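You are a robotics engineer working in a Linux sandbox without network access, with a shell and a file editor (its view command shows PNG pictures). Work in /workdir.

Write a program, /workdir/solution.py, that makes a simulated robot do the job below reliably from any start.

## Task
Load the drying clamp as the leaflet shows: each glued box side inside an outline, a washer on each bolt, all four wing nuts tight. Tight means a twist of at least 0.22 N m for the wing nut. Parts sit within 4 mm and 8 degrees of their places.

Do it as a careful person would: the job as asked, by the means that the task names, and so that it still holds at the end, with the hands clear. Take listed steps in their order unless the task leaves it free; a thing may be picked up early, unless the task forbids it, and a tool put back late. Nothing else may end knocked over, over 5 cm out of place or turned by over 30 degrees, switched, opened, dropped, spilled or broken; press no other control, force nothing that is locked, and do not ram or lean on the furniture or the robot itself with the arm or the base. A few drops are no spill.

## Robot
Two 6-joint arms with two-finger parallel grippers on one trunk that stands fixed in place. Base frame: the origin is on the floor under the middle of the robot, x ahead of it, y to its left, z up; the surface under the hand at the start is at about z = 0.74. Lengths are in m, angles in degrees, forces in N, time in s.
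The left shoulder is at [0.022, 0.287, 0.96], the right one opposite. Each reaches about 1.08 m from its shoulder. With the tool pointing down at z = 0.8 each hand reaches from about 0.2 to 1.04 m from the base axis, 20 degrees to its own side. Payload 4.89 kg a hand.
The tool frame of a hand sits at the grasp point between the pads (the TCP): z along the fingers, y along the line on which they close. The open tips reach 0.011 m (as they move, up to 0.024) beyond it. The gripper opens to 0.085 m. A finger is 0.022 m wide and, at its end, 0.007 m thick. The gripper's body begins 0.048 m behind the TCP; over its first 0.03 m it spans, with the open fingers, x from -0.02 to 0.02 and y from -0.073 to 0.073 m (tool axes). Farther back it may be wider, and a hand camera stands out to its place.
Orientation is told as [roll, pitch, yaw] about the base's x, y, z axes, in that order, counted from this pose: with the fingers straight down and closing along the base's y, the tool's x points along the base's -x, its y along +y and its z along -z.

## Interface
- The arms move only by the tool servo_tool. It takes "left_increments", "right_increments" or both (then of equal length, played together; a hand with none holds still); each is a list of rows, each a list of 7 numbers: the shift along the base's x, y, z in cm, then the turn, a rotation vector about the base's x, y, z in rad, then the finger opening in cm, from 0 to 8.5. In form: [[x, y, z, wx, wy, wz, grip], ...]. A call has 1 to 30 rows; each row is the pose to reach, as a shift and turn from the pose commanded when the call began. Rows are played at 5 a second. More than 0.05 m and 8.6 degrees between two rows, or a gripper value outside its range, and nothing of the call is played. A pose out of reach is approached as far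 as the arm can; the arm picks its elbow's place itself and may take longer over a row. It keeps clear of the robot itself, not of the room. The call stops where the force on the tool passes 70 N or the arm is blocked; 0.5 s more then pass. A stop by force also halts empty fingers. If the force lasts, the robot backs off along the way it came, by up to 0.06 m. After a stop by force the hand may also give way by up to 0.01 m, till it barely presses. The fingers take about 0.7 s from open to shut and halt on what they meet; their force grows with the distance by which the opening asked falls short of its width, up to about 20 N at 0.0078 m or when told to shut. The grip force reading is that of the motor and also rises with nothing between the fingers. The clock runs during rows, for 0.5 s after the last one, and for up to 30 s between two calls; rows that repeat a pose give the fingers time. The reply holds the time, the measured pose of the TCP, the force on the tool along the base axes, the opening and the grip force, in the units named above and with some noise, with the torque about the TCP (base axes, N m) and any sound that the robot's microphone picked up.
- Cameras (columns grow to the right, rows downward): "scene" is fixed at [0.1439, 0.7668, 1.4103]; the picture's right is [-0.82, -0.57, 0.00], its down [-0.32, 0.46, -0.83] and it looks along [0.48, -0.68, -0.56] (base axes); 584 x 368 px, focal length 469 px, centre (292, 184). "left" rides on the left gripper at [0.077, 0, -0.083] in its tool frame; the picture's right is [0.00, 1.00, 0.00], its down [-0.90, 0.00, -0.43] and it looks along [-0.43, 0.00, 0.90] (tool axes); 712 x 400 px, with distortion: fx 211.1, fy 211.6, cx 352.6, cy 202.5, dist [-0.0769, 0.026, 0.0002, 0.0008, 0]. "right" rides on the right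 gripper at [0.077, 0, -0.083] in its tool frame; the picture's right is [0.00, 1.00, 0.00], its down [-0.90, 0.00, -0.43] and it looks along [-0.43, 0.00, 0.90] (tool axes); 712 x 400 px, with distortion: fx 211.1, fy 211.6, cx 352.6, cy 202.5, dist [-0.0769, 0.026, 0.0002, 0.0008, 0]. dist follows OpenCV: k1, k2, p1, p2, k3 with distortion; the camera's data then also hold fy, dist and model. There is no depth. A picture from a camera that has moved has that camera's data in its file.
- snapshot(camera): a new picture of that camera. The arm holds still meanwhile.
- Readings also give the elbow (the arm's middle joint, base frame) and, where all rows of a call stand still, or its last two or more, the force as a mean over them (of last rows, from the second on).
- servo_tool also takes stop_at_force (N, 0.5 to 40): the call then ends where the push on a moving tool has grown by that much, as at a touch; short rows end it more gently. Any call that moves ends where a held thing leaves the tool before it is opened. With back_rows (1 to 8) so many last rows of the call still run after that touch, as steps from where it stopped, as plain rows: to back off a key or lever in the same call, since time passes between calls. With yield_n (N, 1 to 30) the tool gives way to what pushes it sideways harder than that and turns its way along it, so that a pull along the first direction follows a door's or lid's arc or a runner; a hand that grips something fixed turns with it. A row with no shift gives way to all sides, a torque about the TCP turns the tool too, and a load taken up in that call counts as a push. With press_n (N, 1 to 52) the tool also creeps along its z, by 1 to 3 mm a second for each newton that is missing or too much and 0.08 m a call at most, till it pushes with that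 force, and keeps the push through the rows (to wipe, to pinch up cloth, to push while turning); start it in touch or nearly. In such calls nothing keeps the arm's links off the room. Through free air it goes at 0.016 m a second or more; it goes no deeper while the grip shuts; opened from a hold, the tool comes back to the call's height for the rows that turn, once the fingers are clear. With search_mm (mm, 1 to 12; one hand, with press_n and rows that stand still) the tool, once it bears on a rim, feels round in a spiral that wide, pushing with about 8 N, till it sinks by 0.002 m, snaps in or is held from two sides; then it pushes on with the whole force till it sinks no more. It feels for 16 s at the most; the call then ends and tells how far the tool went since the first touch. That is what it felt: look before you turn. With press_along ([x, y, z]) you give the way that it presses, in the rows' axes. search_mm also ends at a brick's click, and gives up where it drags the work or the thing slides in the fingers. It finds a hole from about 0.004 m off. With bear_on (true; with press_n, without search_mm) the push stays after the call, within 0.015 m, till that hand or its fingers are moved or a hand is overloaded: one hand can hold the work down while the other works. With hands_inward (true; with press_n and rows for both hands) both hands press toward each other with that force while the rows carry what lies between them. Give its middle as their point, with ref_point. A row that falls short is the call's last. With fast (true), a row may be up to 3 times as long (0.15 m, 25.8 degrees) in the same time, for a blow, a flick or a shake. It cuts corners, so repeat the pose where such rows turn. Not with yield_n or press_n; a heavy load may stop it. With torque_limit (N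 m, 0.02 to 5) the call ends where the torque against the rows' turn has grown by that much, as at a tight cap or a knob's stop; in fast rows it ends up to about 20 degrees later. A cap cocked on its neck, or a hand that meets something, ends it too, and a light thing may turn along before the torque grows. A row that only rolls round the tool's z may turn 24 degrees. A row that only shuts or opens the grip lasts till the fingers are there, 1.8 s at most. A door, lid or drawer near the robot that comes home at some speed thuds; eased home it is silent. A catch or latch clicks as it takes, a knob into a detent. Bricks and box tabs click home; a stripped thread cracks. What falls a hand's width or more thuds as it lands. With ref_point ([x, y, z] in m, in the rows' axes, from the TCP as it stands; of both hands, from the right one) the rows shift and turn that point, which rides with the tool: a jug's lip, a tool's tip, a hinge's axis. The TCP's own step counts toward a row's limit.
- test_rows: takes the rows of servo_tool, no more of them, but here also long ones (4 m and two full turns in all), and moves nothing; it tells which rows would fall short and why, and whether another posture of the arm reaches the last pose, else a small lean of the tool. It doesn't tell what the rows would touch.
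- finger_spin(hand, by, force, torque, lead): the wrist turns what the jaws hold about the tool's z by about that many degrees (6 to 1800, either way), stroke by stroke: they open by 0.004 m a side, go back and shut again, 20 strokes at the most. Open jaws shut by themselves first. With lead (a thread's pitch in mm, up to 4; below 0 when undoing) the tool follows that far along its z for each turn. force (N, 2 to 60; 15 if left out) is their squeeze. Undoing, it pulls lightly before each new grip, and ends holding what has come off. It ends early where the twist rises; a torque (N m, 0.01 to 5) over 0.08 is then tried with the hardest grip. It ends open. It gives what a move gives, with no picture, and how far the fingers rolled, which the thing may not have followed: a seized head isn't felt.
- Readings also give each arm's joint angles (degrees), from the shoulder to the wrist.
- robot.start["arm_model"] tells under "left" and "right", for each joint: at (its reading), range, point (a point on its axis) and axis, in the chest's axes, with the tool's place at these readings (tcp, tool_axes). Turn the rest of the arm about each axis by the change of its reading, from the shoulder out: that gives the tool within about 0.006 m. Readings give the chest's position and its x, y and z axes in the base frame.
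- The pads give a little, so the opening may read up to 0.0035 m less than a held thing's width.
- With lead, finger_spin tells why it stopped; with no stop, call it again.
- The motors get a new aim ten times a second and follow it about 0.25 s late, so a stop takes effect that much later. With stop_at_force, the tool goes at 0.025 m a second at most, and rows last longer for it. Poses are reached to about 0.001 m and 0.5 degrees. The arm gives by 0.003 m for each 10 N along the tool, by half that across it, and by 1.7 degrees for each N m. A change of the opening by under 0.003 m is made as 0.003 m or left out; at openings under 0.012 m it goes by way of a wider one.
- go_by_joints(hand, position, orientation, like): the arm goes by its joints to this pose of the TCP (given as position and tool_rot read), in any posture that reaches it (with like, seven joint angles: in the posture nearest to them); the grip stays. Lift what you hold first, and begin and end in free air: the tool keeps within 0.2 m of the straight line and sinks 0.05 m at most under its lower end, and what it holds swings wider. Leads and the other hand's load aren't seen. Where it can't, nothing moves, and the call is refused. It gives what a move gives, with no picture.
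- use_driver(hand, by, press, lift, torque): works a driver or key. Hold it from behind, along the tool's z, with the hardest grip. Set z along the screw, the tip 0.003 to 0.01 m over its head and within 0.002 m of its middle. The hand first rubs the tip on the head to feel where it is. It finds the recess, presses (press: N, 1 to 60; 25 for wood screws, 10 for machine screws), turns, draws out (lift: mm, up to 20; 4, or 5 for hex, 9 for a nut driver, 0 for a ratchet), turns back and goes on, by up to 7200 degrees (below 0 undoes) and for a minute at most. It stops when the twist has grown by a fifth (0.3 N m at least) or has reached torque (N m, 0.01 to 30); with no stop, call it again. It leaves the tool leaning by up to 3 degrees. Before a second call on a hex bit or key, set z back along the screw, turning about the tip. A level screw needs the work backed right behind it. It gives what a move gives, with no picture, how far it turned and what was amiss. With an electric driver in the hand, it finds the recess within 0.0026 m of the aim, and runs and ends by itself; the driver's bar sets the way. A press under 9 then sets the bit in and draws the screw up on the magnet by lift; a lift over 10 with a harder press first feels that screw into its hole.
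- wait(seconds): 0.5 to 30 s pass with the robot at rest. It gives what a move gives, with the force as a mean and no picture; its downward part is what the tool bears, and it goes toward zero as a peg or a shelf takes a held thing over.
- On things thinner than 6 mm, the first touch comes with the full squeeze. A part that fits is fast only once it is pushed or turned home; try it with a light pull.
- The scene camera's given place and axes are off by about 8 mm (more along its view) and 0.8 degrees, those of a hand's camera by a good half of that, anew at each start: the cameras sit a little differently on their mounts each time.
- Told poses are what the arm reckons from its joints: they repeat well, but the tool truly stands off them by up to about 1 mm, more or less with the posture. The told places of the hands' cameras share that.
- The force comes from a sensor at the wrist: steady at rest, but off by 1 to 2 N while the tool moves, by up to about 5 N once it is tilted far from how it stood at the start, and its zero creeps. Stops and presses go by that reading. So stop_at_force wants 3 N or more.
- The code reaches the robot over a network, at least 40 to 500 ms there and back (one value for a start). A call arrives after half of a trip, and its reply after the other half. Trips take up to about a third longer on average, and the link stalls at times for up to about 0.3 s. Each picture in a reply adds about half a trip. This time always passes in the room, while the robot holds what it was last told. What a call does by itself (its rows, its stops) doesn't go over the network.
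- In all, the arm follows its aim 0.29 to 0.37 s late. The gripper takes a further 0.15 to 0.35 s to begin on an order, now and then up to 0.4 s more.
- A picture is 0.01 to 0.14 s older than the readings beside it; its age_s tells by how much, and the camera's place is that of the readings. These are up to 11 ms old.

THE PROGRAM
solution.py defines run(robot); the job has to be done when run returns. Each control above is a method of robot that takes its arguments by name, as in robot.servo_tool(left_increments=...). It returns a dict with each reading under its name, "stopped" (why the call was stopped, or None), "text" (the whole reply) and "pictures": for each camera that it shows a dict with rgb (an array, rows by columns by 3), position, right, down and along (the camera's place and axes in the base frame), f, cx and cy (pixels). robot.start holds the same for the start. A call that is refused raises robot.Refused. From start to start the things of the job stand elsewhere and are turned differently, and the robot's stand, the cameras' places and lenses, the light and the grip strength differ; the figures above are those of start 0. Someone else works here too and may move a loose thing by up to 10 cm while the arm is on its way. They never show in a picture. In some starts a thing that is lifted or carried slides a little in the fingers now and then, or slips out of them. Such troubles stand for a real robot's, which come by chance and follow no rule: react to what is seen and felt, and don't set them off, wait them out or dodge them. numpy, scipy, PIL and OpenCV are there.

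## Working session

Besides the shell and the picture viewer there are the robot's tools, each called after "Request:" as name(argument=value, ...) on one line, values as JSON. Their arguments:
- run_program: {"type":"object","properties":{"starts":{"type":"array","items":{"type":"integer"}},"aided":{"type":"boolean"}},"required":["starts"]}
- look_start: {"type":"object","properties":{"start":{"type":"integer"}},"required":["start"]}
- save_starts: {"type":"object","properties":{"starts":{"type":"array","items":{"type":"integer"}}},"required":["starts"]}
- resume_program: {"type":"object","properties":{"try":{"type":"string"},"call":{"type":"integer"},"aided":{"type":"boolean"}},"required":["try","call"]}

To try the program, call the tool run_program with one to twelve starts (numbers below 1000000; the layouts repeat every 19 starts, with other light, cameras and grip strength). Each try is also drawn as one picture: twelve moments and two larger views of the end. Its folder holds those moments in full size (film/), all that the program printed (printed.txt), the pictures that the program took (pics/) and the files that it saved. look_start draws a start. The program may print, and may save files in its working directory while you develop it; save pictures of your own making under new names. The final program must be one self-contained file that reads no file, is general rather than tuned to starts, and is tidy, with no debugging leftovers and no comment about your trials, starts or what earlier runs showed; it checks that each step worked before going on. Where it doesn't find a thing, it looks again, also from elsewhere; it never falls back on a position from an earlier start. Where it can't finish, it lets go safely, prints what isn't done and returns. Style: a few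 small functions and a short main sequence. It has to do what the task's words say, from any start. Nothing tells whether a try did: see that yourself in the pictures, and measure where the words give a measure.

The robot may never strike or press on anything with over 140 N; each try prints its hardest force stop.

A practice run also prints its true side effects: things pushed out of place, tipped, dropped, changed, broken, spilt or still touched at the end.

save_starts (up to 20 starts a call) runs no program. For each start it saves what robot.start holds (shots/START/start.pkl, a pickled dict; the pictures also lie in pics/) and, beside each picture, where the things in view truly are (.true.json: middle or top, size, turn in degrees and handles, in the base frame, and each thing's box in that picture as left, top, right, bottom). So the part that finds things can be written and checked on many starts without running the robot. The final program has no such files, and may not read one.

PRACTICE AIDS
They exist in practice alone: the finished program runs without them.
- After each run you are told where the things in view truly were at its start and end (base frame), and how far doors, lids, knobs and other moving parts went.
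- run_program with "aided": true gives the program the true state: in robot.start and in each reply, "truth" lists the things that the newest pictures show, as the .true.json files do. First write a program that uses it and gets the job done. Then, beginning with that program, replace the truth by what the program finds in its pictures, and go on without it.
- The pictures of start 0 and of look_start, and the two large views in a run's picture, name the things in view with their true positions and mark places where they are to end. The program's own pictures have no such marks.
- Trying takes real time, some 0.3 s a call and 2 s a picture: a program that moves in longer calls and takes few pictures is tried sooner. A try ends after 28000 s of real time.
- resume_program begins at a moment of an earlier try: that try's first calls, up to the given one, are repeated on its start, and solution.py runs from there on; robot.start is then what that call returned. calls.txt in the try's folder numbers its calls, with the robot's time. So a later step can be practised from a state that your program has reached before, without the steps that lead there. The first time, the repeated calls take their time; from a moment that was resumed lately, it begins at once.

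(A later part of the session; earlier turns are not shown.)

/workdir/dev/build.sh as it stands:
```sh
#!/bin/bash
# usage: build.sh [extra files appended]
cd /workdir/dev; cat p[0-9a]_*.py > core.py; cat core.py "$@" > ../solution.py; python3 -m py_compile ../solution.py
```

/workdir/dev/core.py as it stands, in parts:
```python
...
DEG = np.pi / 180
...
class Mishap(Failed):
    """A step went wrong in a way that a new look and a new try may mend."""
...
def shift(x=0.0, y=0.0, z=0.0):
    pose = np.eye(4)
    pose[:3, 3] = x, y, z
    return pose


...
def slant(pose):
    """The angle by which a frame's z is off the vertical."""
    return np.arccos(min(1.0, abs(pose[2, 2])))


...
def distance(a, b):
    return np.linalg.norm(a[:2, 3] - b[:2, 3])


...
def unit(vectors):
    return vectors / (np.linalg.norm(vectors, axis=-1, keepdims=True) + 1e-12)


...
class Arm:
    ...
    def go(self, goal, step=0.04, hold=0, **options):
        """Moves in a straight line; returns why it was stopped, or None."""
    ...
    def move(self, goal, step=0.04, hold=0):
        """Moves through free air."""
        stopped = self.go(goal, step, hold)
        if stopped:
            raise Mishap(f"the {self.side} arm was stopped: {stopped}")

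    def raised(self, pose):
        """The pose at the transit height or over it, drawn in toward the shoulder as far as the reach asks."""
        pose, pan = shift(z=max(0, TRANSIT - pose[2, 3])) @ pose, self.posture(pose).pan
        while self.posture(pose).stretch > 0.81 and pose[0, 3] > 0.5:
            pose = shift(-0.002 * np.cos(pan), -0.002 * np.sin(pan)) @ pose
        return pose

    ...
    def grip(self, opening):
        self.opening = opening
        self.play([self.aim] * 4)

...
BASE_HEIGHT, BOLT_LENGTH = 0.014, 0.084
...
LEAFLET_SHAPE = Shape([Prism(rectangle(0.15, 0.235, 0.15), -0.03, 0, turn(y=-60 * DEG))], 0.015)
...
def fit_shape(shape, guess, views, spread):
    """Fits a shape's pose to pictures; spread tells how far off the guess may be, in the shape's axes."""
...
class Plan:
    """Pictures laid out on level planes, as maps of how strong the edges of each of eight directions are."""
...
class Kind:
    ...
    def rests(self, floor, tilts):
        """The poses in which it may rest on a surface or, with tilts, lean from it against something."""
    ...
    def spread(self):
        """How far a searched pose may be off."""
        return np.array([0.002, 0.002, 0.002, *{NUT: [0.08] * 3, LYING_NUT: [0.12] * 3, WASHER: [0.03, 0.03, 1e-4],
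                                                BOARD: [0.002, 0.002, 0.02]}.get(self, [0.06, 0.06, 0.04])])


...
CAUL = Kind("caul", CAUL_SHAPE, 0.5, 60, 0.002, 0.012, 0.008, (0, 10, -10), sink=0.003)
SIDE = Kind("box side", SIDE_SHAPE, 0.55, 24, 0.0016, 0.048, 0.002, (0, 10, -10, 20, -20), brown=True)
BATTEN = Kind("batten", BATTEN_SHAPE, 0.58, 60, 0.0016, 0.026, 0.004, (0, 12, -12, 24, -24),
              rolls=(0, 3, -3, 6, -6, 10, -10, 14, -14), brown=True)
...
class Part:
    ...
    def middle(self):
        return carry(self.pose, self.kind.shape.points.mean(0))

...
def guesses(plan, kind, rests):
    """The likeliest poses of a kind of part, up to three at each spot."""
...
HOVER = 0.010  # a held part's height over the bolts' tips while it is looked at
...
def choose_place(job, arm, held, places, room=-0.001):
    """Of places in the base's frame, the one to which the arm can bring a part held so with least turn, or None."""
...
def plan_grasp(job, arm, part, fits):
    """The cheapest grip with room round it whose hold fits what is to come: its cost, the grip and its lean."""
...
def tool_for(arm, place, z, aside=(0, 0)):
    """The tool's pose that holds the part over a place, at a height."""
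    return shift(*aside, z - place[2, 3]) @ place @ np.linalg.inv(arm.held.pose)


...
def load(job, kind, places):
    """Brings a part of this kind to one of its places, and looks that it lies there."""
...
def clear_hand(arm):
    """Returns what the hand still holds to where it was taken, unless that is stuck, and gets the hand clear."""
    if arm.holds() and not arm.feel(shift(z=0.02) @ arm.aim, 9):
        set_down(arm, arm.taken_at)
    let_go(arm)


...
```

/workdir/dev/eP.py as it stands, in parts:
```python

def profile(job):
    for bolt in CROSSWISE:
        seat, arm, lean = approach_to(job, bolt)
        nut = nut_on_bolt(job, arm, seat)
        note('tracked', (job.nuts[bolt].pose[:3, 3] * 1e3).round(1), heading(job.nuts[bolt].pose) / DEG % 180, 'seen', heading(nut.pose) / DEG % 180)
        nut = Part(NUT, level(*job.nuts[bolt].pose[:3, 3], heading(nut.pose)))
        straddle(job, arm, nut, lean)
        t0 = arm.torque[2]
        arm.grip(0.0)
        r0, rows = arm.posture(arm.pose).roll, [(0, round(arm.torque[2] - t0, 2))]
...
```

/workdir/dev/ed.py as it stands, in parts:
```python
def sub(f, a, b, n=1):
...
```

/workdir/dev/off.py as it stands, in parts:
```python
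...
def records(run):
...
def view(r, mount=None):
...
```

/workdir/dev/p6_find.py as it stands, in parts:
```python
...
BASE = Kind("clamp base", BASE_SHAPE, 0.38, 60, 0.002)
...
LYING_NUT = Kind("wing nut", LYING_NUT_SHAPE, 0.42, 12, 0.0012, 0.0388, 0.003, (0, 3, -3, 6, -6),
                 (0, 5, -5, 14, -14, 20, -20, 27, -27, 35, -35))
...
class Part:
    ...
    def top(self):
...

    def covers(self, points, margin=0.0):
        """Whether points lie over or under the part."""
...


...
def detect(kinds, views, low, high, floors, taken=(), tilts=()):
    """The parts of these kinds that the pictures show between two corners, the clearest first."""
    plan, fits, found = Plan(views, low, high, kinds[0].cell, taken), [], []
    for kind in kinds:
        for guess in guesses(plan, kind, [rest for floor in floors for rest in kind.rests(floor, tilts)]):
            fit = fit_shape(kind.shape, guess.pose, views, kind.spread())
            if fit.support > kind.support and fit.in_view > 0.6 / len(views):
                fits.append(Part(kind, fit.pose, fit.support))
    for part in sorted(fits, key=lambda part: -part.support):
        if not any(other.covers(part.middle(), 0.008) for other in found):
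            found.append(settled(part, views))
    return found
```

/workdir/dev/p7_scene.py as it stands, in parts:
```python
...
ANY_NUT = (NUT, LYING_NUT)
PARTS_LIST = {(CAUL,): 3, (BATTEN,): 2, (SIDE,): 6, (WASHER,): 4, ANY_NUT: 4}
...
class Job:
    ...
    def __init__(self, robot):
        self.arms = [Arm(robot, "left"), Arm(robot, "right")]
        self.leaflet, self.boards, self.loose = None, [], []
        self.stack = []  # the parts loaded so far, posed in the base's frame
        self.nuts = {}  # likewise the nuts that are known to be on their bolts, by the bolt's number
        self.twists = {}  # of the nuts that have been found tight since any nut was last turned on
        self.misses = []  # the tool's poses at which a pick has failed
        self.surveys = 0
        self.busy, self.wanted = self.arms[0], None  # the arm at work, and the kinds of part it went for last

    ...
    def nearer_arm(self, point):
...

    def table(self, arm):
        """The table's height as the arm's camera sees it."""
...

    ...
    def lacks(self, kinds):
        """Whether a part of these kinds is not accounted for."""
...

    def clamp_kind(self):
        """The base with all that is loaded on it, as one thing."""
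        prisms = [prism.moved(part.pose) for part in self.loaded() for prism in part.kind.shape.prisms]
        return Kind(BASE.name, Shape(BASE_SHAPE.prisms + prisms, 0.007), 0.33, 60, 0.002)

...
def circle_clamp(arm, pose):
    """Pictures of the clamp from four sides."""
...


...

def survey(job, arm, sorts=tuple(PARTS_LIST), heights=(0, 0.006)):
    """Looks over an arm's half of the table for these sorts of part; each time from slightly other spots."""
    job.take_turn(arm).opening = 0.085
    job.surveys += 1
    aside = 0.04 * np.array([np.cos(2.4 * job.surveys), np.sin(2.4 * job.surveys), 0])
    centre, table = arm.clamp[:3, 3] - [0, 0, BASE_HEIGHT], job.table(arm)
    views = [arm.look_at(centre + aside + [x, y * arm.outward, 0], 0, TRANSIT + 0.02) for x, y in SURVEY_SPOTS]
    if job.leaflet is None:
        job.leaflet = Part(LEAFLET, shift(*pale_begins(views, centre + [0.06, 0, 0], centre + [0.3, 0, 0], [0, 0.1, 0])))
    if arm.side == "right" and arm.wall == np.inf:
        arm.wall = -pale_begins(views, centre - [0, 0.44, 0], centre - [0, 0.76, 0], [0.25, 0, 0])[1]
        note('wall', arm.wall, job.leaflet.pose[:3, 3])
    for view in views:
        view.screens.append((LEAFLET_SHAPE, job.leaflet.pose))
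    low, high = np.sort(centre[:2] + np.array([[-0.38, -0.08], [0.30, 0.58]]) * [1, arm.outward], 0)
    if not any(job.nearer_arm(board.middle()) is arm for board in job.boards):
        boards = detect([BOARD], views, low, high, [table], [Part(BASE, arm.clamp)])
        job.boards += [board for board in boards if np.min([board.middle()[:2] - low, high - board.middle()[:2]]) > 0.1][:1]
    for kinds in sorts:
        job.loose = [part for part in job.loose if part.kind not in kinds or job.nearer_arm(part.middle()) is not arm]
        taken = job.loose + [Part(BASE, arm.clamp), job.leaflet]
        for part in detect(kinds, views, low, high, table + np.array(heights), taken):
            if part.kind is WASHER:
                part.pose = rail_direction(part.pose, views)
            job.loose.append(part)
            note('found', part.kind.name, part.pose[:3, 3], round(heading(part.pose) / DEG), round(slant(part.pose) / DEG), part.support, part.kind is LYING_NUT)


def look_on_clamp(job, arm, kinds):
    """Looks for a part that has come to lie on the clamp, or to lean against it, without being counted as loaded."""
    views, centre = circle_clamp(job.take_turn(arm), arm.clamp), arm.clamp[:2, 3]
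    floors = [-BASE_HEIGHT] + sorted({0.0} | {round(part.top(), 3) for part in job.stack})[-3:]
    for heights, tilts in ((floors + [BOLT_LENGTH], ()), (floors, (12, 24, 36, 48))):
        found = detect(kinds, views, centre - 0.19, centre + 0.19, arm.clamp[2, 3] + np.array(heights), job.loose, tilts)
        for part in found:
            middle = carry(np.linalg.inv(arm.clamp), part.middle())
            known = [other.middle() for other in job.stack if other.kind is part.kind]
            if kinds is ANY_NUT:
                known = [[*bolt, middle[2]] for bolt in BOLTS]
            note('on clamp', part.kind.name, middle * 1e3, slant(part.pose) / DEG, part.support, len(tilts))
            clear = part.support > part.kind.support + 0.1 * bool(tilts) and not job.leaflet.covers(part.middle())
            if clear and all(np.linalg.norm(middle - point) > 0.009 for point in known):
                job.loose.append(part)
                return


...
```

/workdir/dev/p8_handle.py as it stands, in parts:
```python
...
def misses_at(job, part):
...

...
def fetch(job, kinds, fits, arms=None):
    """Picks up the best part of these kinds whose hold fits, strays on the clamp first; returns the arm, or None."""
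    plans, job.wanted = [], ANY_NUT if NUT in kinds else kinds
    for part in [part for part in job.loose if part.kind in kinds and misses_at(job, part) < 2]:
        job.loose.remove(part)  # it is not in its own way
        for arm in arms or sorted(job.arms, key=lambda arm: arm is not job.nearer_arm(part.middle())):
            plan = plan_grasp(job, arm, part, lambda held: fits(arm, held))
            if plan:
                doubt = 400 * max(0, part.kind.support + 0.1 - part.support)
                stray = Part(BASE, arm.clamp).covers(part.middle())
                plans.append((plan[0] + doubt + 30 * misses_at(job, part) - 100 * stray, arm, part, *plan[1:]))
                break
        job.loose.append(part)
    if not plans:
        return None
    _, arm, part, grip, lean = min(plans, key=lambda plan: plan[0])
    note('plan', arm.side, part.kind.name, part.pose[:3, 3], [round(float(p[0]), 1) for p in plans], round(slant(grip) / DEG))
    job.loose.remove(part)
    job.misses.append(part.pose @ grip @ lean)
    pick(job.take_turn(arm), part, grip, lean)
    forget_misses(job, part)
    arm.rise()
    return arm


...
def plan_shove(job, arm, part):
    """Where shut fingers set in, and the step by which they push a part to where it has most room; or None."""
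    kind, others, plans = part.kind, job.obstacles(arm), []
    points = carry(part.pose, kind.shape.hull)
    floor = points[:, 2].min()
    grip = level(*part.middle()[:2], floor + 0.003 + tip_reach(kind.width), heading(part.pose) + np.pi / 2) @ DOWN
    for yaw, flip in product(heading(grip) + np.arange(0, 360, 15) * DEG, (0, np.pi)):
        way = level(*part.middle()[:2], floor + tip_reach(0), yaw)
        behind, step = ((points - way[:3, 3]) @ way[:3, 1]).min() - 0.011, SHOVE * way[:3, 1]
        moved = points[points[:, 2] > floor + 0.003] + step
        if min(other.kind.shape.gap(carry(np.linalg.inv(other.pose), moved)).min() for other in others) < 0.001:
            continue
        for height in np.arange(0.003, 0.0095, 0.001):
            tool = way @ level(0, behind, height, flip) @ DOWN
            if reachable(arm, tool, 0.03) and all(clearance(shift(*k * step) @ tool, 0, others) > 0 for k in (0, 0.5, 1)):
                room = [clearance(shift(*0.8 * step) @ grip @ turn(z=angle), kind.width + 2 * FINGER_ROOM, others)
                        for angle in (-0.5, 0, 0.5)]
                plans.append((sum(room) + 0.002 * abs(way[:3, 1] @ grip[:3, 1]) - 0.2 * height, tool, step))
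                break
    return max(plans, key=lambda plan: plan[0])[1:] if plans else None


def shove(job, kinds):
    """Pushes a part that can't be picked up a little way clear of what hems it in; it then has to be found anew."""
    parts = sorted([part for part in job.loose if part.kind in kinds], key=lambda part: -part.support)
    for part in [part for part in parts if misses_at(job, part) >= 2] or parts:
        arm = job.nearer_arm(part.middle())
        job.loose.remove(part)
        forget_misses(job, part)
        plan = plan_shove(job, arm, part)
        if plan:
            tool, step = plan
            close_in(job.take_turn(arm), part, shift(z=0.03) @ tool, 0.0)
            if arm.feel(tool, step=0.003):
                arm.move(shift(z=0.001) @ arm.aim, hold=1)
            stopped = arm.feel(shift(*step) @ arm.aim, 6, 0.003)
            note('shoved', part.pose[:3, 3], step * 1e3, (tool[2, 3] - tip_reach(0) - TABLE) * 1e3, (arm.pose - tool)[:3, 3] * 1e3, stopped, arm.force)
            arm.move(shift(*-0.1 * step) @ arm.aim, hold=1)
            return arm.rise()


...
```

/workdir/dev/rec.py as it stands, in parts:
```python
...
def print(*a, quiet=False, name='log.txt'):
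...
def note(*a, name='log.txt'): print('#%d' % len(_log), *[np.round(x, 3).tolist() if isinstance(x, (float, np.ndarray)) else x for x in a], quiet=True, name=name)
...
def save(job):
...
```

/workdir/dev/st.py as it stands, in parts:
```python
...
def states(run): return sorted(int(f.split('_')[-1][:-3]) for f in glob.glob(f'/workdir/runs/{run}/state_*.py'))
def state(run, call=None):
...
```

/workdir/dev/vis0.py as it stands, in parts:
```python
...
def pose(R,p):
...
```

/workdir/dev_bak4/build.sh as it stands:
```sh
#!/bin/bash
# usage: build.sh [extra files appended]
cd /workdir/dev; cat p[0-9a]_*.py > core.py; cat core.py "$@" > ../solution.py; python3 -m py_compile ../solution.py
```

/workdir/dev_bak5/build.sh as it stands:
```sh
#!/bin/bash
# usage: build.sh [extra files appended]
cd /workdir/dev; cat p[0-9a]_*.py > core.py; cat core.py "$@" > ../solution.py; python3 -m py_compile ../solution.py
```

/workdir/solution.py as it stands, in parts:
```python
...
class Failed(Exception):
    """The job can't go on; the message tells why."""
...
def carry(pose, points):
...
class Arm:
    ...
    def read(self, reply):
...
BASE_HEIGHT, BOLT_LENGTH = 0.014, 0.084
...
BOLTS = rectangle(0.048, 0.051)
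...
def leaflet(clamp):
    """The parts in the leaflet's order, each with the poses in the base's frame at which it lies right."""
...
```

View /workdir/v/a.png

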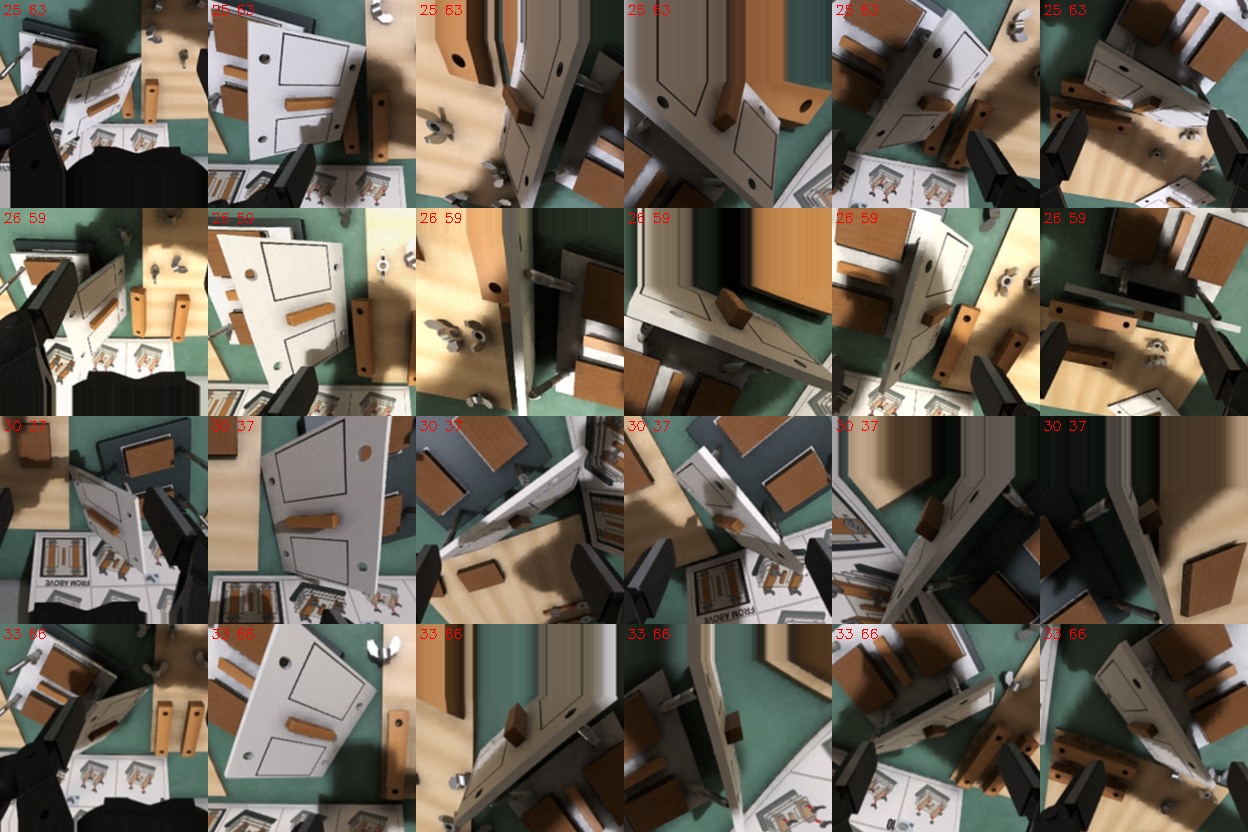

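```bash
cd /workdir/dev; cat > t64.py <<'E'
from st import *
import sys
cv2.setNumThreads(1)
cases = pickle.load(open('/workdir/v/cases2.pkl', 'rb'))
want = [[('25',63),('26',59),('30',120)],[('30',37),('33',66),('23',63)]][int(sys.argv[1])]
for run, i, kind, odd in cases:
    if (run[-2:], i) not in want: continue
    R = records(run); clamp = R[i]['clamp']; k = dict(caul=CAUL, box=SIDE, batten=BATTEN)[kind]
    truth = np.array(odd[0][0]); c = clamp[:2, 3]
    for name, idx in (('survey', range(i-5, i)), ('all', range(i-5, i+4)), ('one', [i-2])):
        views = [view(R[j]) for j in idx]
        t0 = time.time()
        floors = clamp[2, 3] + np.array([-BASE_HEIGHT] if k is CAUL else [0.036, 0.054])
        plan = Plan(views, c - .19, c + .19, k.cell, [])
        G = guesses(plan, k, [rest for f in floors for rest in k.rests(f, (12, 24, 36, 48, 60))])
        res = []
        for j, g in enumerate(G):
            if np.linalg.norm(g.middle() - truth) > .05: continue
            f1 = fit_shape(k.shape, g.pose, views, k.spread())
            f2 = fit_shape(k.shape, g.pose, views, 2 * k.spread())
            res.append((j, round(slant(g.pose)/DEG), round(float(f1.support), 2), round(float(f2.support), 2), round(1e3*np.linalg.norm(Part(k, f2.pose).middle() - truth))))
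        print(run[-2:], i, kind, odd[0][1], name, 't %.0f' % (time.time() - t0), len(res), sorted(res, key=lambda r: -r[3])[:3], flush=True)
E
(timeout 550 python3 t64.py 0 > /tmp/a0.txt & timeout 550 python3 t64.py 1 > /tmp/a1.txt; wait); cat /tmp/a0.txt /tmp/a1.txt | cut -c1-190
```

```text
25 63 caul 41 survey t 30 19 [(0, 48, 0.34, 0.84, 5), (2, 60, 0.28, 0.84, 5), (4, 36, 0.25, 0.38, 5)]
25 63 caul 41 all t 24 2 [(17, 48, 0.24, 0.78, 5), (21, 36, 0.21, 0.35, 13)]
25 63 caul 41 one t 21 13 [(0, 60, 0.38, 0.86, 5), (3, 48, 0.49, 0.85, 5), (12, 36, 0.32, 0.46, 19)]
26 59 caul 59 survey t 26 19 [(0, 60, 0.78, 0.78, 4), (1, 60, 0.78, 0.78, 4), (2, 48, 0.78, 0.78, 4)]
26 59 caul 59 all t 23 2 [(8, 60, 0.74, 0.74, 3), (9, 60, 0.74, 0.74, 3)]
26 59 caul 59 one t 20 19 [(0, 60, 0.8, 0.8, 3), (1, 60, 0.8, 0.8, 3), (2, 48, 0.8, 0.8, 3)]
30 120 box 46 survey t 12 9 [(20, 24, 0.42, 0.41, 47), (8, 12, 0.39, 0.4, 26), (16, 24, 0.35, 0.39, 28)]
30 120 box 46 all t 14 8 [(3, 48, 0.7, 0.7, 0), (5, 36, 0.7, 0.7, 0), (6, 60, 0.69, 0.7, 0)]
30 120 box 46 one t 6 0 []
23 63 caul 48 survey t 30 18 [(0, 48, 0.79, 0.79, 3), (1, 36, 0.47, 0.79, 3), (2, 60, 0.4, 0.79, 3)]
23 63 caul 48 all t 29 9 [(0, 48, 0.75, 0.75, 3), (8, 36, 0.27, 0.74, 3), (19, 60, 0.31, 0.62, 3)]
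23 63 caul 48 one t 21 19 [(0, 48, 0.87, 0.87, 3), (1, 36, 0.45, 0.87, 3), (2, 60, 0.47, 0.87, 3)]
30 37 caul 55 survey t 27 13 [(0, 48, 0.76, 0.76, 3), (1, 60, 0.76, 0.76, 3), (5, 24, 0.27, 0.27, 31)]
30 37 caul 55 all t 25 4 [(7, 60, 0.7, 0.7, 3), (13, 48, 0.7, 0.7, 3), (15, 48, 0.23, 0.23, 12)]
30 37 caul 55 one t 21 24 [(0, 48, 0.84, 0.84, 3), (2, 60, 0.84, 0.84, 3), (1, 36, 0.37, 0.51, 10)]
33 66 caul 54 survey t 23 4 [(0, 48, 0.76, 0.76, 3), (1, 60, 0.76, 0.76, 3), (10, 36, 0.24, 0.76, 3)]
33 66 caul 54 all t 21 2 [(10, 48, 0.67, 0.67, 3), (13, 60, 0.67, 0.67, 3)]
33 66 caul 54 one t 19 17 [(0, 48, 0.83, 0.83, 2), (1, 60, 0.83, 0.83, 2), (6, 36, 0.28, 0.41, 14)]
```

```bash
cd /workdir/dev; cat > /tmp/e1.py <<'E'
from ed import sub
s = open('p7_scene.py').read()
a = s.index('def look_on_clamp')
s = s[:a] + '''def find_stray(job, arm, views, area, flat_on, leaning_on):
    """Looks for a wanted part that lies on other things or leans against them; returns whether it found one."""
    taken = [part for part in job.loose if part.kind in job.wanted]
    for heights, tilts in ((flat_on, ()), (leaning_on, (12, 24, 36, 48, 60))):
        for part in detect(job.wanted, views, *area, job.table(arm) + np.array(heights), taken, tilts):
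            middle = carry(np.linalg.inv(arm.clamp), part.middle())
            known = [other.middle() for other in job.stack if other.kind is part.kind]
            if job.wanted is ANY_NUT:
                known = [[*bolt, middle[2]] for bolt in BOLTS]
            note('stray', part.kind.name, middle * 1e3, slant(part.pose) / DEG, part.support, len(views), len(tilts))
            clear = part.support > part.kind.support + 0.1 * bool(tilts) and not job.leaflet.covers(part.middle())
            if clear and all(np.linalg.norm(middle - point) > 0.009 for point in known):
                job.loose.append(part)
                return True
    return False


def look_for_missing(job):
    """Finds the parts that an arm went for last, looking farther afield as long as one is missing."""
    first, second = sorted(job.arms, key=lambda arm: arm is not job.busy)
    on_parts = np.arange(0, 0.025, 0.006)
    on_clamp = [0] + sorted({BASE_HEIGHT} | {BASE_HEIGHT + round(part.top(), 3) for part in job.stack})[-3:]
    for arm in (first, second, first):
        views, round_clamp = survey(job, arm, [job.wanted], on_parts), arm.clamp[:2, 3] + [[-0.17], [0.17]]
        if not job.lacks(job.wanted) or find_stray(job, arm, views, half_table(arm), on_parts, [0.003]):
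            return
        if find_stray(job, arm, circle_clamp(arm, arm.clamp), round_clamp, on_clamp + [BASE_HEIGHT + BOLT_LENGTH], on_clamp):
            return
    job.vain_searches += not job.in_turn(job.wanted)
    if job.vain_searches > 2:
        raise Failed(f"a {job.wanted[0].name} can't be found")
'''
open('p7_scene.py', 'w').write(s)
sub('p7_scene.py', "        self.surveys = 0\n", "        self.surveys = self.vain_searches = 0\n")
sub('p7_scene.py', '''    def clamp_kind(self):''', '''    def in_turn(self, kinds):
        """The loose parts of these kinds that may be taken now: any that lie on or against the clamp come first."""
        parts, base = [part for part in self.loose if part.kind in kinds], Part(BASE, self.busy.clamp)
        return [part for part in parts if base.covers(carry(part.pose, part.kind.shape.hull)).any()] or parts

    def clamp_kind(self):''')
sub('p7_scene.py', '''def survey(job, arm, sorts''', '''def half_table(arm):
    """The corners of the area that an arm looks over."""
    return np.sort(arm.clamp[:2, 3] + np.array([[-0.38, -0.08], [0.30, 0.58]]) * [1, arm.outward], 0)


def survey(job, arm, sorts''')
sub('p7_scene.py', '''    """Looks over an arm's half of the table for these sorts of part; each time from slightly other spots."""''',
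 '''    """Looks over an arm's half of the table for these sorts of part, each time from other spots; returns the views."""''')
sub('p7_scene.py', "    low, high = np.sort(centre[:2] + np.array([[-0.38, -0.08], [0.30, 0.58]]) * [1, arm.outward], 0)\n", "    low, high = half_table(arm)\n")
sub('p7_scene.py', "part.support, part.kind is LYING_NUT)\n", "part.support, part.kind is LYING_NUT)\n    return views\n")
sub('p6_find.py', "fit = fit_shape(kind.shape, guess.pose, views, kind.spread())\n            if fit.support", "fit = fit_shape(kind.shape, guess.pose, views, kind.spread() * (2 if tilts else 1))\n            if fit.support")
sub('p8_handle.py', '''    """Picks up the best part of these kinds whose hold fits, strays on the clamp first; returns the arm, or None."""''',
 '''    """Picks up the best part of these kinds whose hold fits; returns the arm, or None."""''')
sub('p8_handle.py', "for part in [part for part in job.loose if part.kind in kinds and misses_at(job, part) < 2]:", "for part in [part for part in job.in_turn(kinds) if misses_at(job, part) < 2]:")
sub('p8_handle.py', '''                stray = Part(BASE, arm.clamp).covers(part.middle())
                plans.append((plan[0] + doubt + 30 * misses_at(job, part) - 100 * stray, arm, part, *plan[1:]))''',
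'''                on_top = part.pose[2, 3] > job.table(arm) + 0.01  # of other parts, which it would hem in
                plans.append((plan[0] + doubt + 30 * misses_at(job, part) - 100 * on_top, arm, part, *plan[1:]))''')
sub('p8_handle.py', "parts = sorted([part for part in job.loose if part.kind in kinds], key=lambda part: -part.support)", "parts = sorted(job.in_turn(kinds), key=lambda part: -part.support)")
sub('p8_handle.py', "moved = points[points[:, 2] > floor + 0.003] + step", "moved = points[points[:, 2] > min(floor + 0.003, part.middle()[2])] + step")
E
PYTHONPATH=. python3 /tmp/e1.py; ./build.sh rec.py eP.py; python3 lint.py ../solution.py; grep -n "look_on_clamp" p*.py; python3 - <<'E'
import sys; sys.path.insert(0,'/workdir/dev')
from st import *
# how high do the first-survey parts lie?
import collections
H = collections.defaultdict(list)
for d in sorted(glob.glob('/workdir/runs/02[01]_*')):
    run = d.split('/')[-1]
    if states(run):
        j = state(run, states(run)[0])
        for p in j.loose: H[p.kind.name].append(p.pose[2,3] - j.table(j.nearer_arm(p.middle())))
        for k in PARTS_LIST:
            if len(j.in_turn(k)) != sum(p.kind in k for p in j.loose): print('overlap', run, k[0].name)
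for k, v in H.items(): print(k, np.round(np.percentile(v, [0, 50, 95, 100]) * 1e3, 1))
E
```

```text
unused local face_a in edge_samples
unused local face_b in edge_samples
unused local look in edge_samples
unused local rounded in edge_samples
unused local spacing in __init__
unused local points in gap
unused local eye in hides
unused local points in hides
unused local margin in hides
unused local sideways in gripper_shape
unused local eye in shows
unused local local in shows
unused local grid in __init__
unused local shape in fit_shape
unused local pose in misfit
unused local mount in misfit
undefined self in top 671
unused local top in looks_right
unused local yaws in guesses
unused local views in settled
unused local shape in settled
unused local kinds in in_turn
unused local base in in_turn
unused local pan in circle_clamp
unused local washer in rail_direction
unused local across in pale_begins
unused local point in pale_begins
unused local aside in survey
unused local part in forget_misses
unused local axis in resting_pitches
unused local tilts in resting_pitches
unused local taker in standing_pose
unused local pan in nut_on_bolt
unused local spread in nut_on_bolt
unused local give in turn_nut
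unused local seat in start_nut
unused local lean in start_nut
unused local nut in wing_grip
unused local lean in wing_grip
unused local z in leaflet
unused local yaws in leaflet
unused local spot in leaflet
undefined STATE in restore 1613
unused globals ['BRIGHT_LINE', 'DARK_LINE', '_look', 'restore', 'show', 'tool']
long lines [573, 917, 947, 1052, 1072, 1133, 1149, 1297, 1302, 1325, 1341, 1573, 1587, 1599, 1607, 1612, 1634]
caul [5.2 6.4 7.  7.4]
batten [-0.9  5.7  6.3  6.5]
wing nut [-2.5  5.7  6.4  6.8]
box side [-1.2  5.8  6.5  7.1]
washer [12.5 13.7 14.4 15.4]
```

```bash
cd /workdir/dev; cat > t65.py <<'E'
from st import *
import sys
cv2.setNumThreads(1)
core.note = lambda *a: print('   ', *[np.round(x, 2) if isinstance(x, (float, np.ndarray)) else x for x in a])
for run, i in [[('022_start26', 59), ('022_start30', 37)], [('022_start33', 66), ('022_start25', 63)]][int(sys.argv[1])]:
    R = records(run)
    call = 0
    for l in open(f'/workdir/runs/{run}/log.txt'):
        if l.startswith('--- saved'): call = int(l.split()[4])
        if l.startswith('#') and int(l.split()[0][1:]) >= i: break
    job = state(run, call); arm = job.arms[R[i]['side'] == 'right']; job.busy = arm; job.wanted = (CAUL,)
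    job.loose = [p for p in job.loose if p.kind is not CAUL]
    views = [view(r) for r in R[i-5:i]]
    for v in views: v.screens.append((LEAFLET_SHAPE, job.leaflet.pose))
    for p in detect((CAUL,), views, *half_table(arm), [job.table(arm) + .006]): job.loose.append(p)
    t0 = time.time()
    ok = find_stray(job, arm, views, half_table(arm), np.arange(0, .025, .006), [.003])
    print(run, ok, 't %.0f' % (time.time() - t0), len(job.in_turn((CAUL,))))
    part = job.loose.pop(); places = leaflet(arm.clamp)[len(job.stack)][1]
    for a in job.arms:
        plan = plan_grasp(job, a, part, lambda held: choose_place(job, a, held, places) is not None)
        print('  ', a.side, plan and (round(plan[0], 1), round(slant(plan[1]) / DEG), round(slant(part.pose @ plan[1] @ plan[2]) / DEG)))
E
(timeout 550 python3 t65.py 0 > /tmp/a0.txt 2>&1 & timeout 550 python3 t65.py 1 > /tmp/a1.txt 2>&1; wait); cat /tmp/a0.txt /tmp/a1.txt | cut -c1-150
```

```text
    stray caul [-15.58 -83.07  43.11] 59.27 0.78 5 5
022_start26 True t 59 1
   left (np.float64(1.6), 0, 59)
   right (np.float64(3.6), 6, 53)
    stray caul [ 16.39 -88.99  43.71] 54.67 0.76 5 5
022_start30 True t 58 1
   left None
   right (np.float64(1.1), 0, 55)
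    stray caul [  1.31 -89.12  40.94] 53.9 0.76 5 5
022_start33 True t 57 1
   left (np.float64(3.8), 6, 48)
   right None
    stray caul [ -0.81 -94.21  50.44] 41.23 0.84 5 5
022_start25 True t 56 1
   left (np.float64(1.4), 0, 41)
   right (np.float64(11.2), 12, 29)
```

```bash
cd /workdir/dev; cat > eC.py <<'E'

# dev: practise the recovery by letting parts go on the way
_hover = hover
_plan = {}
def hover(job, arm, places):
    if not _plan:
        rng = np.random.default_rng(int(abs(arm.clamp[0, 3]) * 1e7))
        _plan.update(rng=rng, at={int(rng.choice([0, 1, 3])), 2, 5})
    n = len(job.stack)
    if n in _plan['at']:
        _plan['at'].discard(n)
        place = choose_place(job, arm, arm.held, places, -0.003)
        over = arm.raised(tool_for(arm, place, arm.clamp[2, 3] + BOLT_LENGTH + HOVER))
        whole = distance(arm.aim, over)
        d = _plan['rng'].uniform(0.05, 0.12) if n == 5 else _plan['rng'].uniform(0.12, max(0.13, whole - 0.03))
        way = unit((arm.aim - over)[:3, 3] * [1, 1, 0])
        arm.move(shift(*d * way) @ over)
        note('DROP', arm.held.kind.name, n, d)
        arm.opening = min(0.085, arm.width + 0.012)
        arm.held = None
        arm.go(over)
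        arm.grip(0.0)
        raise Mishap('dropped')
    return _hover(job, arm, places)

def rest(job):
    for kind, places in leaflet(job.arms[0].clamp)[len(job.stack):6]:
        attempt(job, load, kind, places)
        save(job)
    note('loose', [(p.kind.name, p.pose[:3, 3].round(3).tolist()) for p in job.loose if p.kind in (SIDE, CAUL, BATTEN)])
def attempt(job, step, *arguments):
    for tries in range(5):
        try:
            if tries:
                clear_hand(job.busy)
                if job.wanted and (job.lacks(job.wanted) or tries > 1):
                    look_for_missing(job)
                    if job.vain_searches: raise Failed('vain')
            return step(job, *arguments)
        except Mishap as mishap:
            print(f"Mishap: {mishap}.", quiet=True)
            reason = mishap
    raise Failed(reason)
E
./build.sh rec.py eC.py
```

```text
(no output)
```

Request:
run_program(starts=[19,21,24,25,26,27,30,31,33,34], aided=true)

```text
start 19: the simulator could not run this start; take another

start 21: the program ran to its end; ended at 760 s after 330 calls; force stops 0; side effects: none; picture: runs/023_start21/film.png
truly, at the start (base frame, m): drying clamp base middle [0.766, 0.01, 0.788], turned -87.0 degrees; glued box side middle [0.709, -0.151, 0.752], turned -175.0 degrees; glued box side middle [0.606, -0.19, 0.752], turned -90.0 degrees; white caul middle [0.829, 0.409, 0.754], turned -87.0 degrees; glued box side middle [0.701, -0.278, 0.752], turned -90.0 degrees; glued box side middle [0.606, -0.278, 0.752], turned -90.0 degrees; white caul middle [0.645, 0.373, 0.754], turned 94.0 degrees; glued box side middle [0.684, -0.403, 0.752], turned 26.0 degrees; glued box side middle [0.578, -0.426, 0.751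], turned -42.0 degrees; white caul middle [0.821, -0.22, 0.754], turned -90.0 degrees; beech batten middle [0.813, 0.22, 0.755], turned -90.0 degrees; beech batten middle [0.813, 0.164, 0.755], turned -90.0 degrees; washer middle [0.798, -0.34, 0.755], turned -90.0 degrees; washer middle [0.798, -0.392, 0.755], turned -90.0 degrees; washer middle [0.853, -0.34, 0.755], turned -90.0 degrees; washer middle [0.853, -0.392, 0.755], turned -90.0 degrees
truly, at the end (base frame, m): drying clamp base middle [0.766, 0.01, 0.788], turned -87.0 degrees; glued box side middle [0.704, -0.153, 0.752], turned 177.0 degrees; glued box side middle [0.764, 0.059, 0.778], turned -87.0 degrees; white caul middle [0.829, 0.409, 0.754], turned -87.0 degrees; glued box side middle [0.764, 0.058, 0.76], turned -88.0 degrees; white caul middle [0.766, 0.01, 0.774], turned 93.0 degrees; glued box side middle [0.768, -0.038, 0.778], turned 93.0 degrees; glued box side middle [0.578, -0.426, 0.751], turned -42.0 degrees; white caul middle [0.767, 0.01, 0.792], turned -88.0 degrees; beech batten middle [0.817, 0.22, 0.755], turned -90.0 degrees; beech batten middle [0.813, 0.164, 0.755], turned -90.0 degrees; washer middle [0.798, -0.34, 0.755], turned -90.0 degrees; washer middle [0.798, -0.392, 0.755], turned -90.0 degrees; washer middle [0.853, -0.34, 0.755], turned -90.0 degrees; washer middle [0.853, -0.392, 0.755], turned -90.0 degrees; wing nut middle [0.59, 0.115, 0.747], turned 118.0 degrees
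The clamp is loaded; its wing nuts bear  N m.

start 24: the simulator could not run this start; take another

start 25: the simulator could not run this start; take another

start 26: the simulator could not run this start; take another

start 27: the program ran to its end; ended at 598 s after 259 calls; force stops 0; side effects: none; picture: runs/023_start27/film.png
truly, at the start (base frame, m): drying clamp base middle [0.829, 0.003, 0.788], turned -89.0 degrees; glued box side middle [0.746, -0.151, 0.752], turned -136.0 degrees; glued box side middle [0.656, -0.19, 0.752], turned -90.0 degrees; white caul middle [0.896, 0.401, 0.754], turned 133.0 degrees; glued box side middle [0.751, -0.278, 0.752], turned -90.0 degrees; glued box side middle [0.649, -0.269, 0.752], turned -107.0 degrees; white caul middle [0.681, 0.376, 0.754], turned -12.0 degrees; glued box side middle [0.773, -0.364, 0.752], turned -176.0 degrees; glued box side middle [0.601, -0.391, 0.75], turned -66.0 degrees; white caul middle [0.871, -0.22, 0.754], turned -90.0 degrees; beech batten middle [0.861, 0.221, 0.755], turned -90.0 degrees; beech batten middle [0.83, 0.127, 0.749], turned -91.0 degrees; washer middle [0.848, -0.34, 0.755], turned -90.0 degrees; washer middle [0.848, -0.392, 0.755], turned -90.0 degrees; washer middle [0.903, -0.34, 0.755], turned -90.0 degrees; washer middle [0.903, -0.392, 0.755], turned -90.0 degrees
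truly, at the end (base frame, m): drying clamp base middle [0.829, 0.003, 0.788], turned -89.0 degrees; glued box side middle [0.746, -0.151, 0.752], turned -136.0 degrees; white caul middle [0.828, 0.002, 0.792], turned 91.0 degrees; glued box side middle [0.828, 0.052, 0.76], turned -88.0 degrees; glued box side middle [0.827, 0.051, 0.778], turned -88.0 degrees; white caul middle [0.681, 0.376, 0.754], turned -12.0 degrees; glued box side middle [0.773, -0.364, 0.752], turned -176.0 degrees; white caul middle [0.829, 0.004, 0.774], turned -88.0 degrees; beech batten middle [0.861, 0.221, 0.755], turned -90.0 degrees; beech batten middle [0.83, 0.127, 0.749], turned -91.0 degrees; washer middle [0.848, -0.34, 0.755], turned -90.0 degrees; washer middle [0.848, -0.392, 0.755], turned -90.0 degrees; washer middle [0.903, -0.392, 0.755], turned -90.0 degrees; wing nut middle [0.746, 0.205, 0.754], turned 94.0 degrees; wing nut middle [0.64, 0.12, 0.747], turned -148.0 degrees; wing nut middle [0.676, 0.231, 0.754], turned 145.0 degrees
The clamp is loaded; its wing nuts bear  N m.

start 30: the simulator could not run this start; take another

start 31: the program ran to its end; ended at 679 s after 284 calls; force stops 0; side effects: none; picture: runs/023_start31/film.png
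truly, at the start (base frame, m): drying clamp base middle [0.805, 0.019, 0.788], turned -88.0 degrees; glued box side middle [0.749, -0.155, 0.752], turned -151.0 degrees; glued box side middle [0.653, -0.168, 0.752], turned 29.0 degrees; white caul middle [0.931, 0.405, 0.754], turned 145.0 degrees; glued box side middle [0.744, -0.276, 0.752], turned -93.0 degrees; glued box side middle [0.649, -0.271, 0.752], turned -93.0 degrees; white caul middle [0.696, 0.396, 0.754], turned 94.0 degrees; glued box side middle [0.751, -0.389, 0.752], turned 137.0 degrees; glued box side middle [0.617, -0.411, 0.752], turned -126.0 degrees; white caul middle [0.867, -0.224, 0.754], turned -93.0 degrees; beech batten middle [0.863, 0.22, 0.755], turned -90.0 degrees; beech batten middle [0.863, 0.164, 0.755], turned -90.0 degrees; washer middle [0.838, -0.343, 0.755], turned -93.0 degrees; washer middle [0.835, -0.395, 0.755], turned -93.0 degrees; washer middle [0.893, -0.346, 0.755], turned -93.0 degrees; washer middle [0.89, -0.398, 0.755], turned -93.0 degrees
truly, at the end (base frame, m): drying clamp base middle [0.805, 0.019, 0.788], turned -88.0 degrees; glued box side middle [0.818, -0.018, 0.778], turned -91.0 degrees; glued box side middle [0.653, -0.168, 0.752], turned 29.0 degrees; white caul middle [0.931, 0.405, 0.754], turned 145.0 degrees; white caul middle [0.805, 0.019, 0.774], turned 92.0 degrees; glued box side middle [0.803, 0.067, 0.778], turned 92.0 degrees; glued box side middle [0.617, -0.411, 0.752], turned -126.0 degrees; white caul middle [0.804, 0.019, 0.792], turned -88.0 degrees; beech batten middle [0.863, 0.22, 0.755], turned -90.0 degrees; beech batten middle [0.863, 0.164, 0.755], turned -90.0 degrees; washer middle [0.838, -0.343, 0.755],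 turned -93.0 degrees; washer middle [0.835, -0.395, 0.755], turned -93.0 degrees; washer middle [0.893, -0.346, 0.755], turned -93.0 degrees; washer middle [0.89, -0.398, 0.755], turned -93.0 degrees; wing nut middle [0.667, 0.119, 0.747], turned 97.0 degrees; wing nut middle [0.63, 0.172, 0.754], turned 114.0 degrees
The clamp is loaded; its wing nuts bear  N m.

start 33: the program ran to its end; ended at 618 s after 287 calls; force stops 0; side effects: none; picture: runs/023_start33/film.png
truly, at the start (base frame, m): drying clamp base middle [0.763, -0.014, 0.788], turned -36.0 degrees; glued box side middle [0.751, -0.19, 0.752], turned -90.0 degrees; glued box side middle [0.656, -0.19, 0.752], turned -90.0 degrees; white caul middle [0.943, 0.389, 0.754], turned 116.0 degrees; glued box side middle [0.751, -0.278, 0.752], turned -90.0 degrees; glued box side middle [0.656, -0.278, 0.752], turned -90.0 degrees; white caul middle [0.651, 0.382, 0.754], turned 12.0 degrees; glued box side middle [0.73, -0.381, 0.752], turned -179.0 degrees; glued box side middle [0.631, -0.397, 0.752], turned -47.0 degrees; white caul middle [0.871, -0.22, 0.754], turned -90.0 degrees; beech batten middle [0.863, 0.22, 0.755], turned -90.0 degrees; beech batten middle [0.863, 0.164, 0.755], turned -90.0 degrees; washer middle [0.848, -0.34, 0.755], turned -90.0 degrees; washer middle [0.848, -0.392, 0.755], turned -90.0 degrees; washer middle [0.903, -0.34, 0.755], turned -90.0 degrees; washer middle [0.903, -0.392, 0.755], turned -90.0 degrees
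truly, at the end (base frame, m): drying clamp base middle [0.763, -0.014, 0.788], turned -36.0 degrees; white caul middle [0.763, -0.015, 0.792], turned 144.0 degrees; white caul middle [0.651, 0.382, 0.754], turned 12.0 degrees; glued box side middle [0.73, -0.381, 0.752], turned -179.0 degrees; glued box side middle [0.631, -0.397, 0.752], turned -47.0 degrees; white caul middle [0.764, -0.014, 0.774], turned -36.0 degrees; beech batten middle [0.863, 0.22, 0.755], turned -90.0 degrees; beech batten middle [0.87, 0.178, 0.755], turned -103.0 degrees; washer middle [0.848, -0.34, 0.755], turned -90.0 degrees; washer middle [0.848, -0.392, 0.755], turned -90.0 degrees; washer middle [0.903, -0.34, 0.755], turned -90.0 degrees; washer middle [0.903, -0.392, 0.755], turned -90.0 degrees; wing nut middle [0.712, 0.223, 0.754], turned -105.0 degrees; wing nut middle [0.729, 0.144, 0.754], turned -83.0 degrees; wing nut middle [0.659, 0.121, 0.747], turned 14.0 degrees; wing nut middle [0.66, 0.164, 0.756], turned 0.0 degrees
The clamp is loaded; its wing nuts bear  N m.

start 34: the program ran to its end; ended at 636 s after 290 calls; force stops 0; side effects: none; picture: runs/023_start34/film.png
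truly, at the start (base frame, m): drying clamp base middle [0.751, 0.019, 0.788], turned 175.0 degrees; glued box side middle [0.698, -0.169, 0.752], turned -118.0 degrees; glued box side middle [0.593, -0.15, 0.752], turned 125.0 degrees; white caul middle [0.851, 0.405, 0.754], turned -47.0 degrees; glued box side middle [0.701, -0.278, 0.752], turned -90.0 degrees; glued box side middle [0.606, -0.278, 0.752], turned -90.0 degrees; white caul middle [0.601, 0.366, 0.754], turned -145.0 degrees; glued box side middle [0.701, -0.366, 0.752], turned -90.0 degrees; glued box side middle [0.55, -0.402, 0.75], turned 7.0 degrees; white caul middle [0.821, -0.22, 0.754], turned -90.0 degrees; beech batten middle [0.813, 0.22, 0.755], turned -90.0 degrees; beech batten middle [0.813, 0.164, 0.755], turned -90.0 degrees; washer middle [0.798, -0.34, 0.755], turned -90.0 degrees; washer middle [0.798, -0.392, 0.755], turned -90.0 degrees; washer middle [0.853, -0.34, 0.755], turned -90.0 degrees; washer middle [0.853, -0.392, 0.755], turned -90.0 degrees
truly, at the end (base frame, m): drying clamp base middle [0.751, 0.019, 0.788], turned 175.0 degrees; glued box side middle [0.704, 0.022, 0.778], turned 175.0 degrees; white caul middle [0.751, 0.019, 0.792], turned 175.0 degrees; glued box side middle [0.764, -0.089, 0.746], turned -5.0 degrees; glued box side middle [0.703, 0.023, 0.76], turned -5.0 degrees; white caul middle [0.601, 0.366, 0.754], turned -145.0 degrees; glued box side middle [0.55, -0.402, 0.75], turned 7.0 degrees; white caul middle [0.751, 0.019, 0.774], turned -5.0 degrees; beech batten middle [0.813, 0.22, 0.755], turned -90.0 degrees; beech batten middle [0.813, 0.164, 0.755], turned -90.0 degrees; washer middle [0.798, -0.34, 0.755], turned -90.0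 degrees; washer middle [0.798, -0.392, 0.755], turned -90.0 degrees; washer middle [0.853, -0.34, 0.755], turned -90.0 degrees; washer middle [0.853, -0.392, 0.755], turned -90.0 degrees; wing nut middle [0.683, 0.22, 0.756], turned 0.0 degrees; wing nut middle [0.689, 0.18, 0.754], turned 32.0 degrees
The clamp is loaded; its wing nuts bear  N m.
```

```bash
cd /workdir/runs; ls -d 023_*; for s in 19 24 25 26 30; do echo "== $s"; ls 023_start$s 2>/dev/null | tr '\n' ' ' | cut -c1-200; tail -n 3 023_start$s/log.txt 2>/dev/null | cut -c1-130; done; free -m; cat /sys/fs/cgroup/memory.max /sys/fs/cgroup/memory.peak /sys/fs/cgroup/memory.events 2>/dev/null | tr '\n' ' '; df -h /workdir | tail -1
```

```text
023_start19
023_start21
023_start24
023_start25
023_start26
023_start27
023_start30
023_start31
023_start33
023_start34
== 19
log.txt pics printed.txt solution.py state_102.py state_126.py state_177.py state_225.py state_248.py state_55.py trace.txt views.pkl 
#68 DROP caul 5 0.091
Mishap: dropped.
#73 found caul [0.796, 0.4, 0.745] 33 0 0.771 False
== 24
log.txt pics printed.txt solution.py state_126.py state_152.py state_202.py state_226.py state_249.py state_55.py trace.txt views.pkl 
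#68 DROP caul 5 0.092
Mishap: dropped.
#73 found caul [0.805, 0.4, 0.746] 175 0 0.726 False
== 25
log.txt pics printed.txt solution.py state_105.py state_129.py state_178.py state_228.py state_251.py state_56.py trace.txt views.pkl 
#69 DROP caul 5 0.094
Mishap: dropped.
#74 found caul [0.588, 0.278, 0.745] 58 0 0.857 False
== 26
log.txt pics printed.txt solution.py state_130.py state_180.py state_203.py state_226.py state_55.py state_80.py trace.txt views.pkl 
Mishap: dropped.
#66 found caul [0.532, 0.333, 0.747] 136 0 0.855 False
#66 stray caul [0.482, 0.343, 16.502] 0.088 0.541 5 0
== 30
log.txt pics printed.txt solution.py state_105.py state_129.py state_181.py state_204.py state_228.py state_55.py trace.txt views.pkl 
#61 DROP caul 5 0.083
Mishap: dropped.
#66 found caul [0.77, 0.418, 0.746] 76 0 0.793 False
               total        used        free      shared  buff/cache   available
Mem:            3984         370        3325          13         529        3614
Swap:              0           0           0
/dev/vda        252G   11G   72G  13% /
```

```bash
cd /workdir/runs; for s in 21 27 31 33 34; do echo "== $s"; grep "DROP\|stray\|Mishap\|shoved\|relocated" 023_start$s/log.txt | grep -v "Mishap: dropped" | sed 's/np.float64//g' | cut -c1-110; done
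```

```text
== 21
#27 DROP box side 1 0.198
#32 stray box side [48.0, -0.866, 5.93] 0.634 0.769 5 0
#32 stray box side [48.16, -0.929, 5.79] 0.675 0.769 5 5
#36 stray box side [47.38, -0.374, 6.465] 0.436 0.686 4 0
#36 stray box side [47.455, -0.316, 6.221] 0.729 0.685 4 5
#41 stray box side [48.318, 0.002, 6.497] 0.605 0.845 5 0
#41 stray box side [48.443, 0.067, 6.629] 0.592 0.846 5 5
#45 stray box side [47.425, -0.369, 6.454] 0.414 0.692 4 0
#45 stray box side [47.336, -0.3, 6.599] 0.826 0.69 4 5
#45 stray box side [-144.312, -142.118, 40.768] 63.775 0.571 4 5
#50 stray box side [47.602, -0.511, 6.596] 0.678 0.794 5 0
#50 stray box side [47.566, -0.503, 6.631] 0.68 0.794 5 5
#54 stray box side [47.616, -0.179, 6.005] 0.724 0.692 4 0
#54 stray box side [47.487, -0.009, 6.425] 1.172 0.692 4 5
#61 DROP caul 2 0.32
#83 DROP caul 5 0.088
== 27
#22 DROP box side 0 0.145
#39 DROP caul 2 0.158
#61 DROP caul 5 0.065
#66 stray caul [-0.794, 0.055, 35.417] 0.126 0.752 5 5
== 31
#32 DROP caul 2 0.321
#45 DROP box side 3 0.396
#62 DROP caul 5 0.11
#67 stray caul [-100.809, -20.502, 43.607] 41.697 0.739 5 5
== 33
#32 DROP caul 2 0.188
#44 DROP box side 3 0.137
#49 stray box side [16.332, 91.923, 9.224] 31.092 0.604 5 5
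#53 stray box side [16.505, 91.559, 8.557] 30.031 0.736 4 5
#65 DROP caul 5 0.108
== 34
#27 DROP box side 1 0.191
#39 DROP caul 2 0.172
#44 stray caul [-46.42, 119.157, 7.94] 1.282 0.8 5 0
#61 DROP caul 5 0.051
#70 stray caul [1.644, 3.586, 88.451] 0.105 0.805 4 0
```

```bash
cd /workdir/runs; for s in 19 24 25 26 30 21 27 31 33 34; do echo -n "$s: "; for f in log.txt printed.txt calls.txt; do echo -n "$(stat -c %y 023_start$s/$f 2>/dev/null | cut -c12-19) "; done; ls -t --time-style=+%T -l 023_start$s/pics | sed -n 2p | awk '{print $6, $7}'; done; for s in 27 31; do ls -l --time-style=+%T 023_start$s/pics | awk '{print $6}' | sort | awk -F: 'NR>2{t=$1*3600+$2*60+$3; if (p && t-p>90) print "gap", t-p, "at", $0; p=t}'; done; ps aux --sort=-rss | head -4 | cut -c1-150
```

```text
19: 16:20:09 16:01:56  00:00:00 000_left.json
24: 16:20:06 16:00:09  00:00:00 000_left.json
25: 16:19:40 16:01:04  00:00:00 000_left.json
26: 16:19:17 16:01:06  00:00:00 000_left.json
30: 16:20:35 16:00:58  00:00:00 000_left.json
21: 16:34:44 16:34:44 00:00:00 00:00:00 000_left.json
27: 16:21:27 16:21:27 00:00:00 00:00:00 000_left.json
31: 16:34:45 16:34:45 00:00:00 00:00:00 000_left.json
33: 16:19:24 16:19:24 00:00:00 00:00:00 000_left.json
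34: 16:21:04 16:21:04 00:00:00 00:00:00 000_left.json
USER       PID %CPU %MEM    VSZ   RSS TTY      STAT START   TIME COMMAND
root         1  0.4  0.3  66104 14216 ?        S<Ll 01:29   3:47 /process_api --firecracker-init --addr 0.0.0.0:2024 --max-ws-buffer-size 32768 --bloc
agent    10670  0.0  0.1   7112  4204 ?        R    16:36   0:00 ps aux --sort=-rss
```

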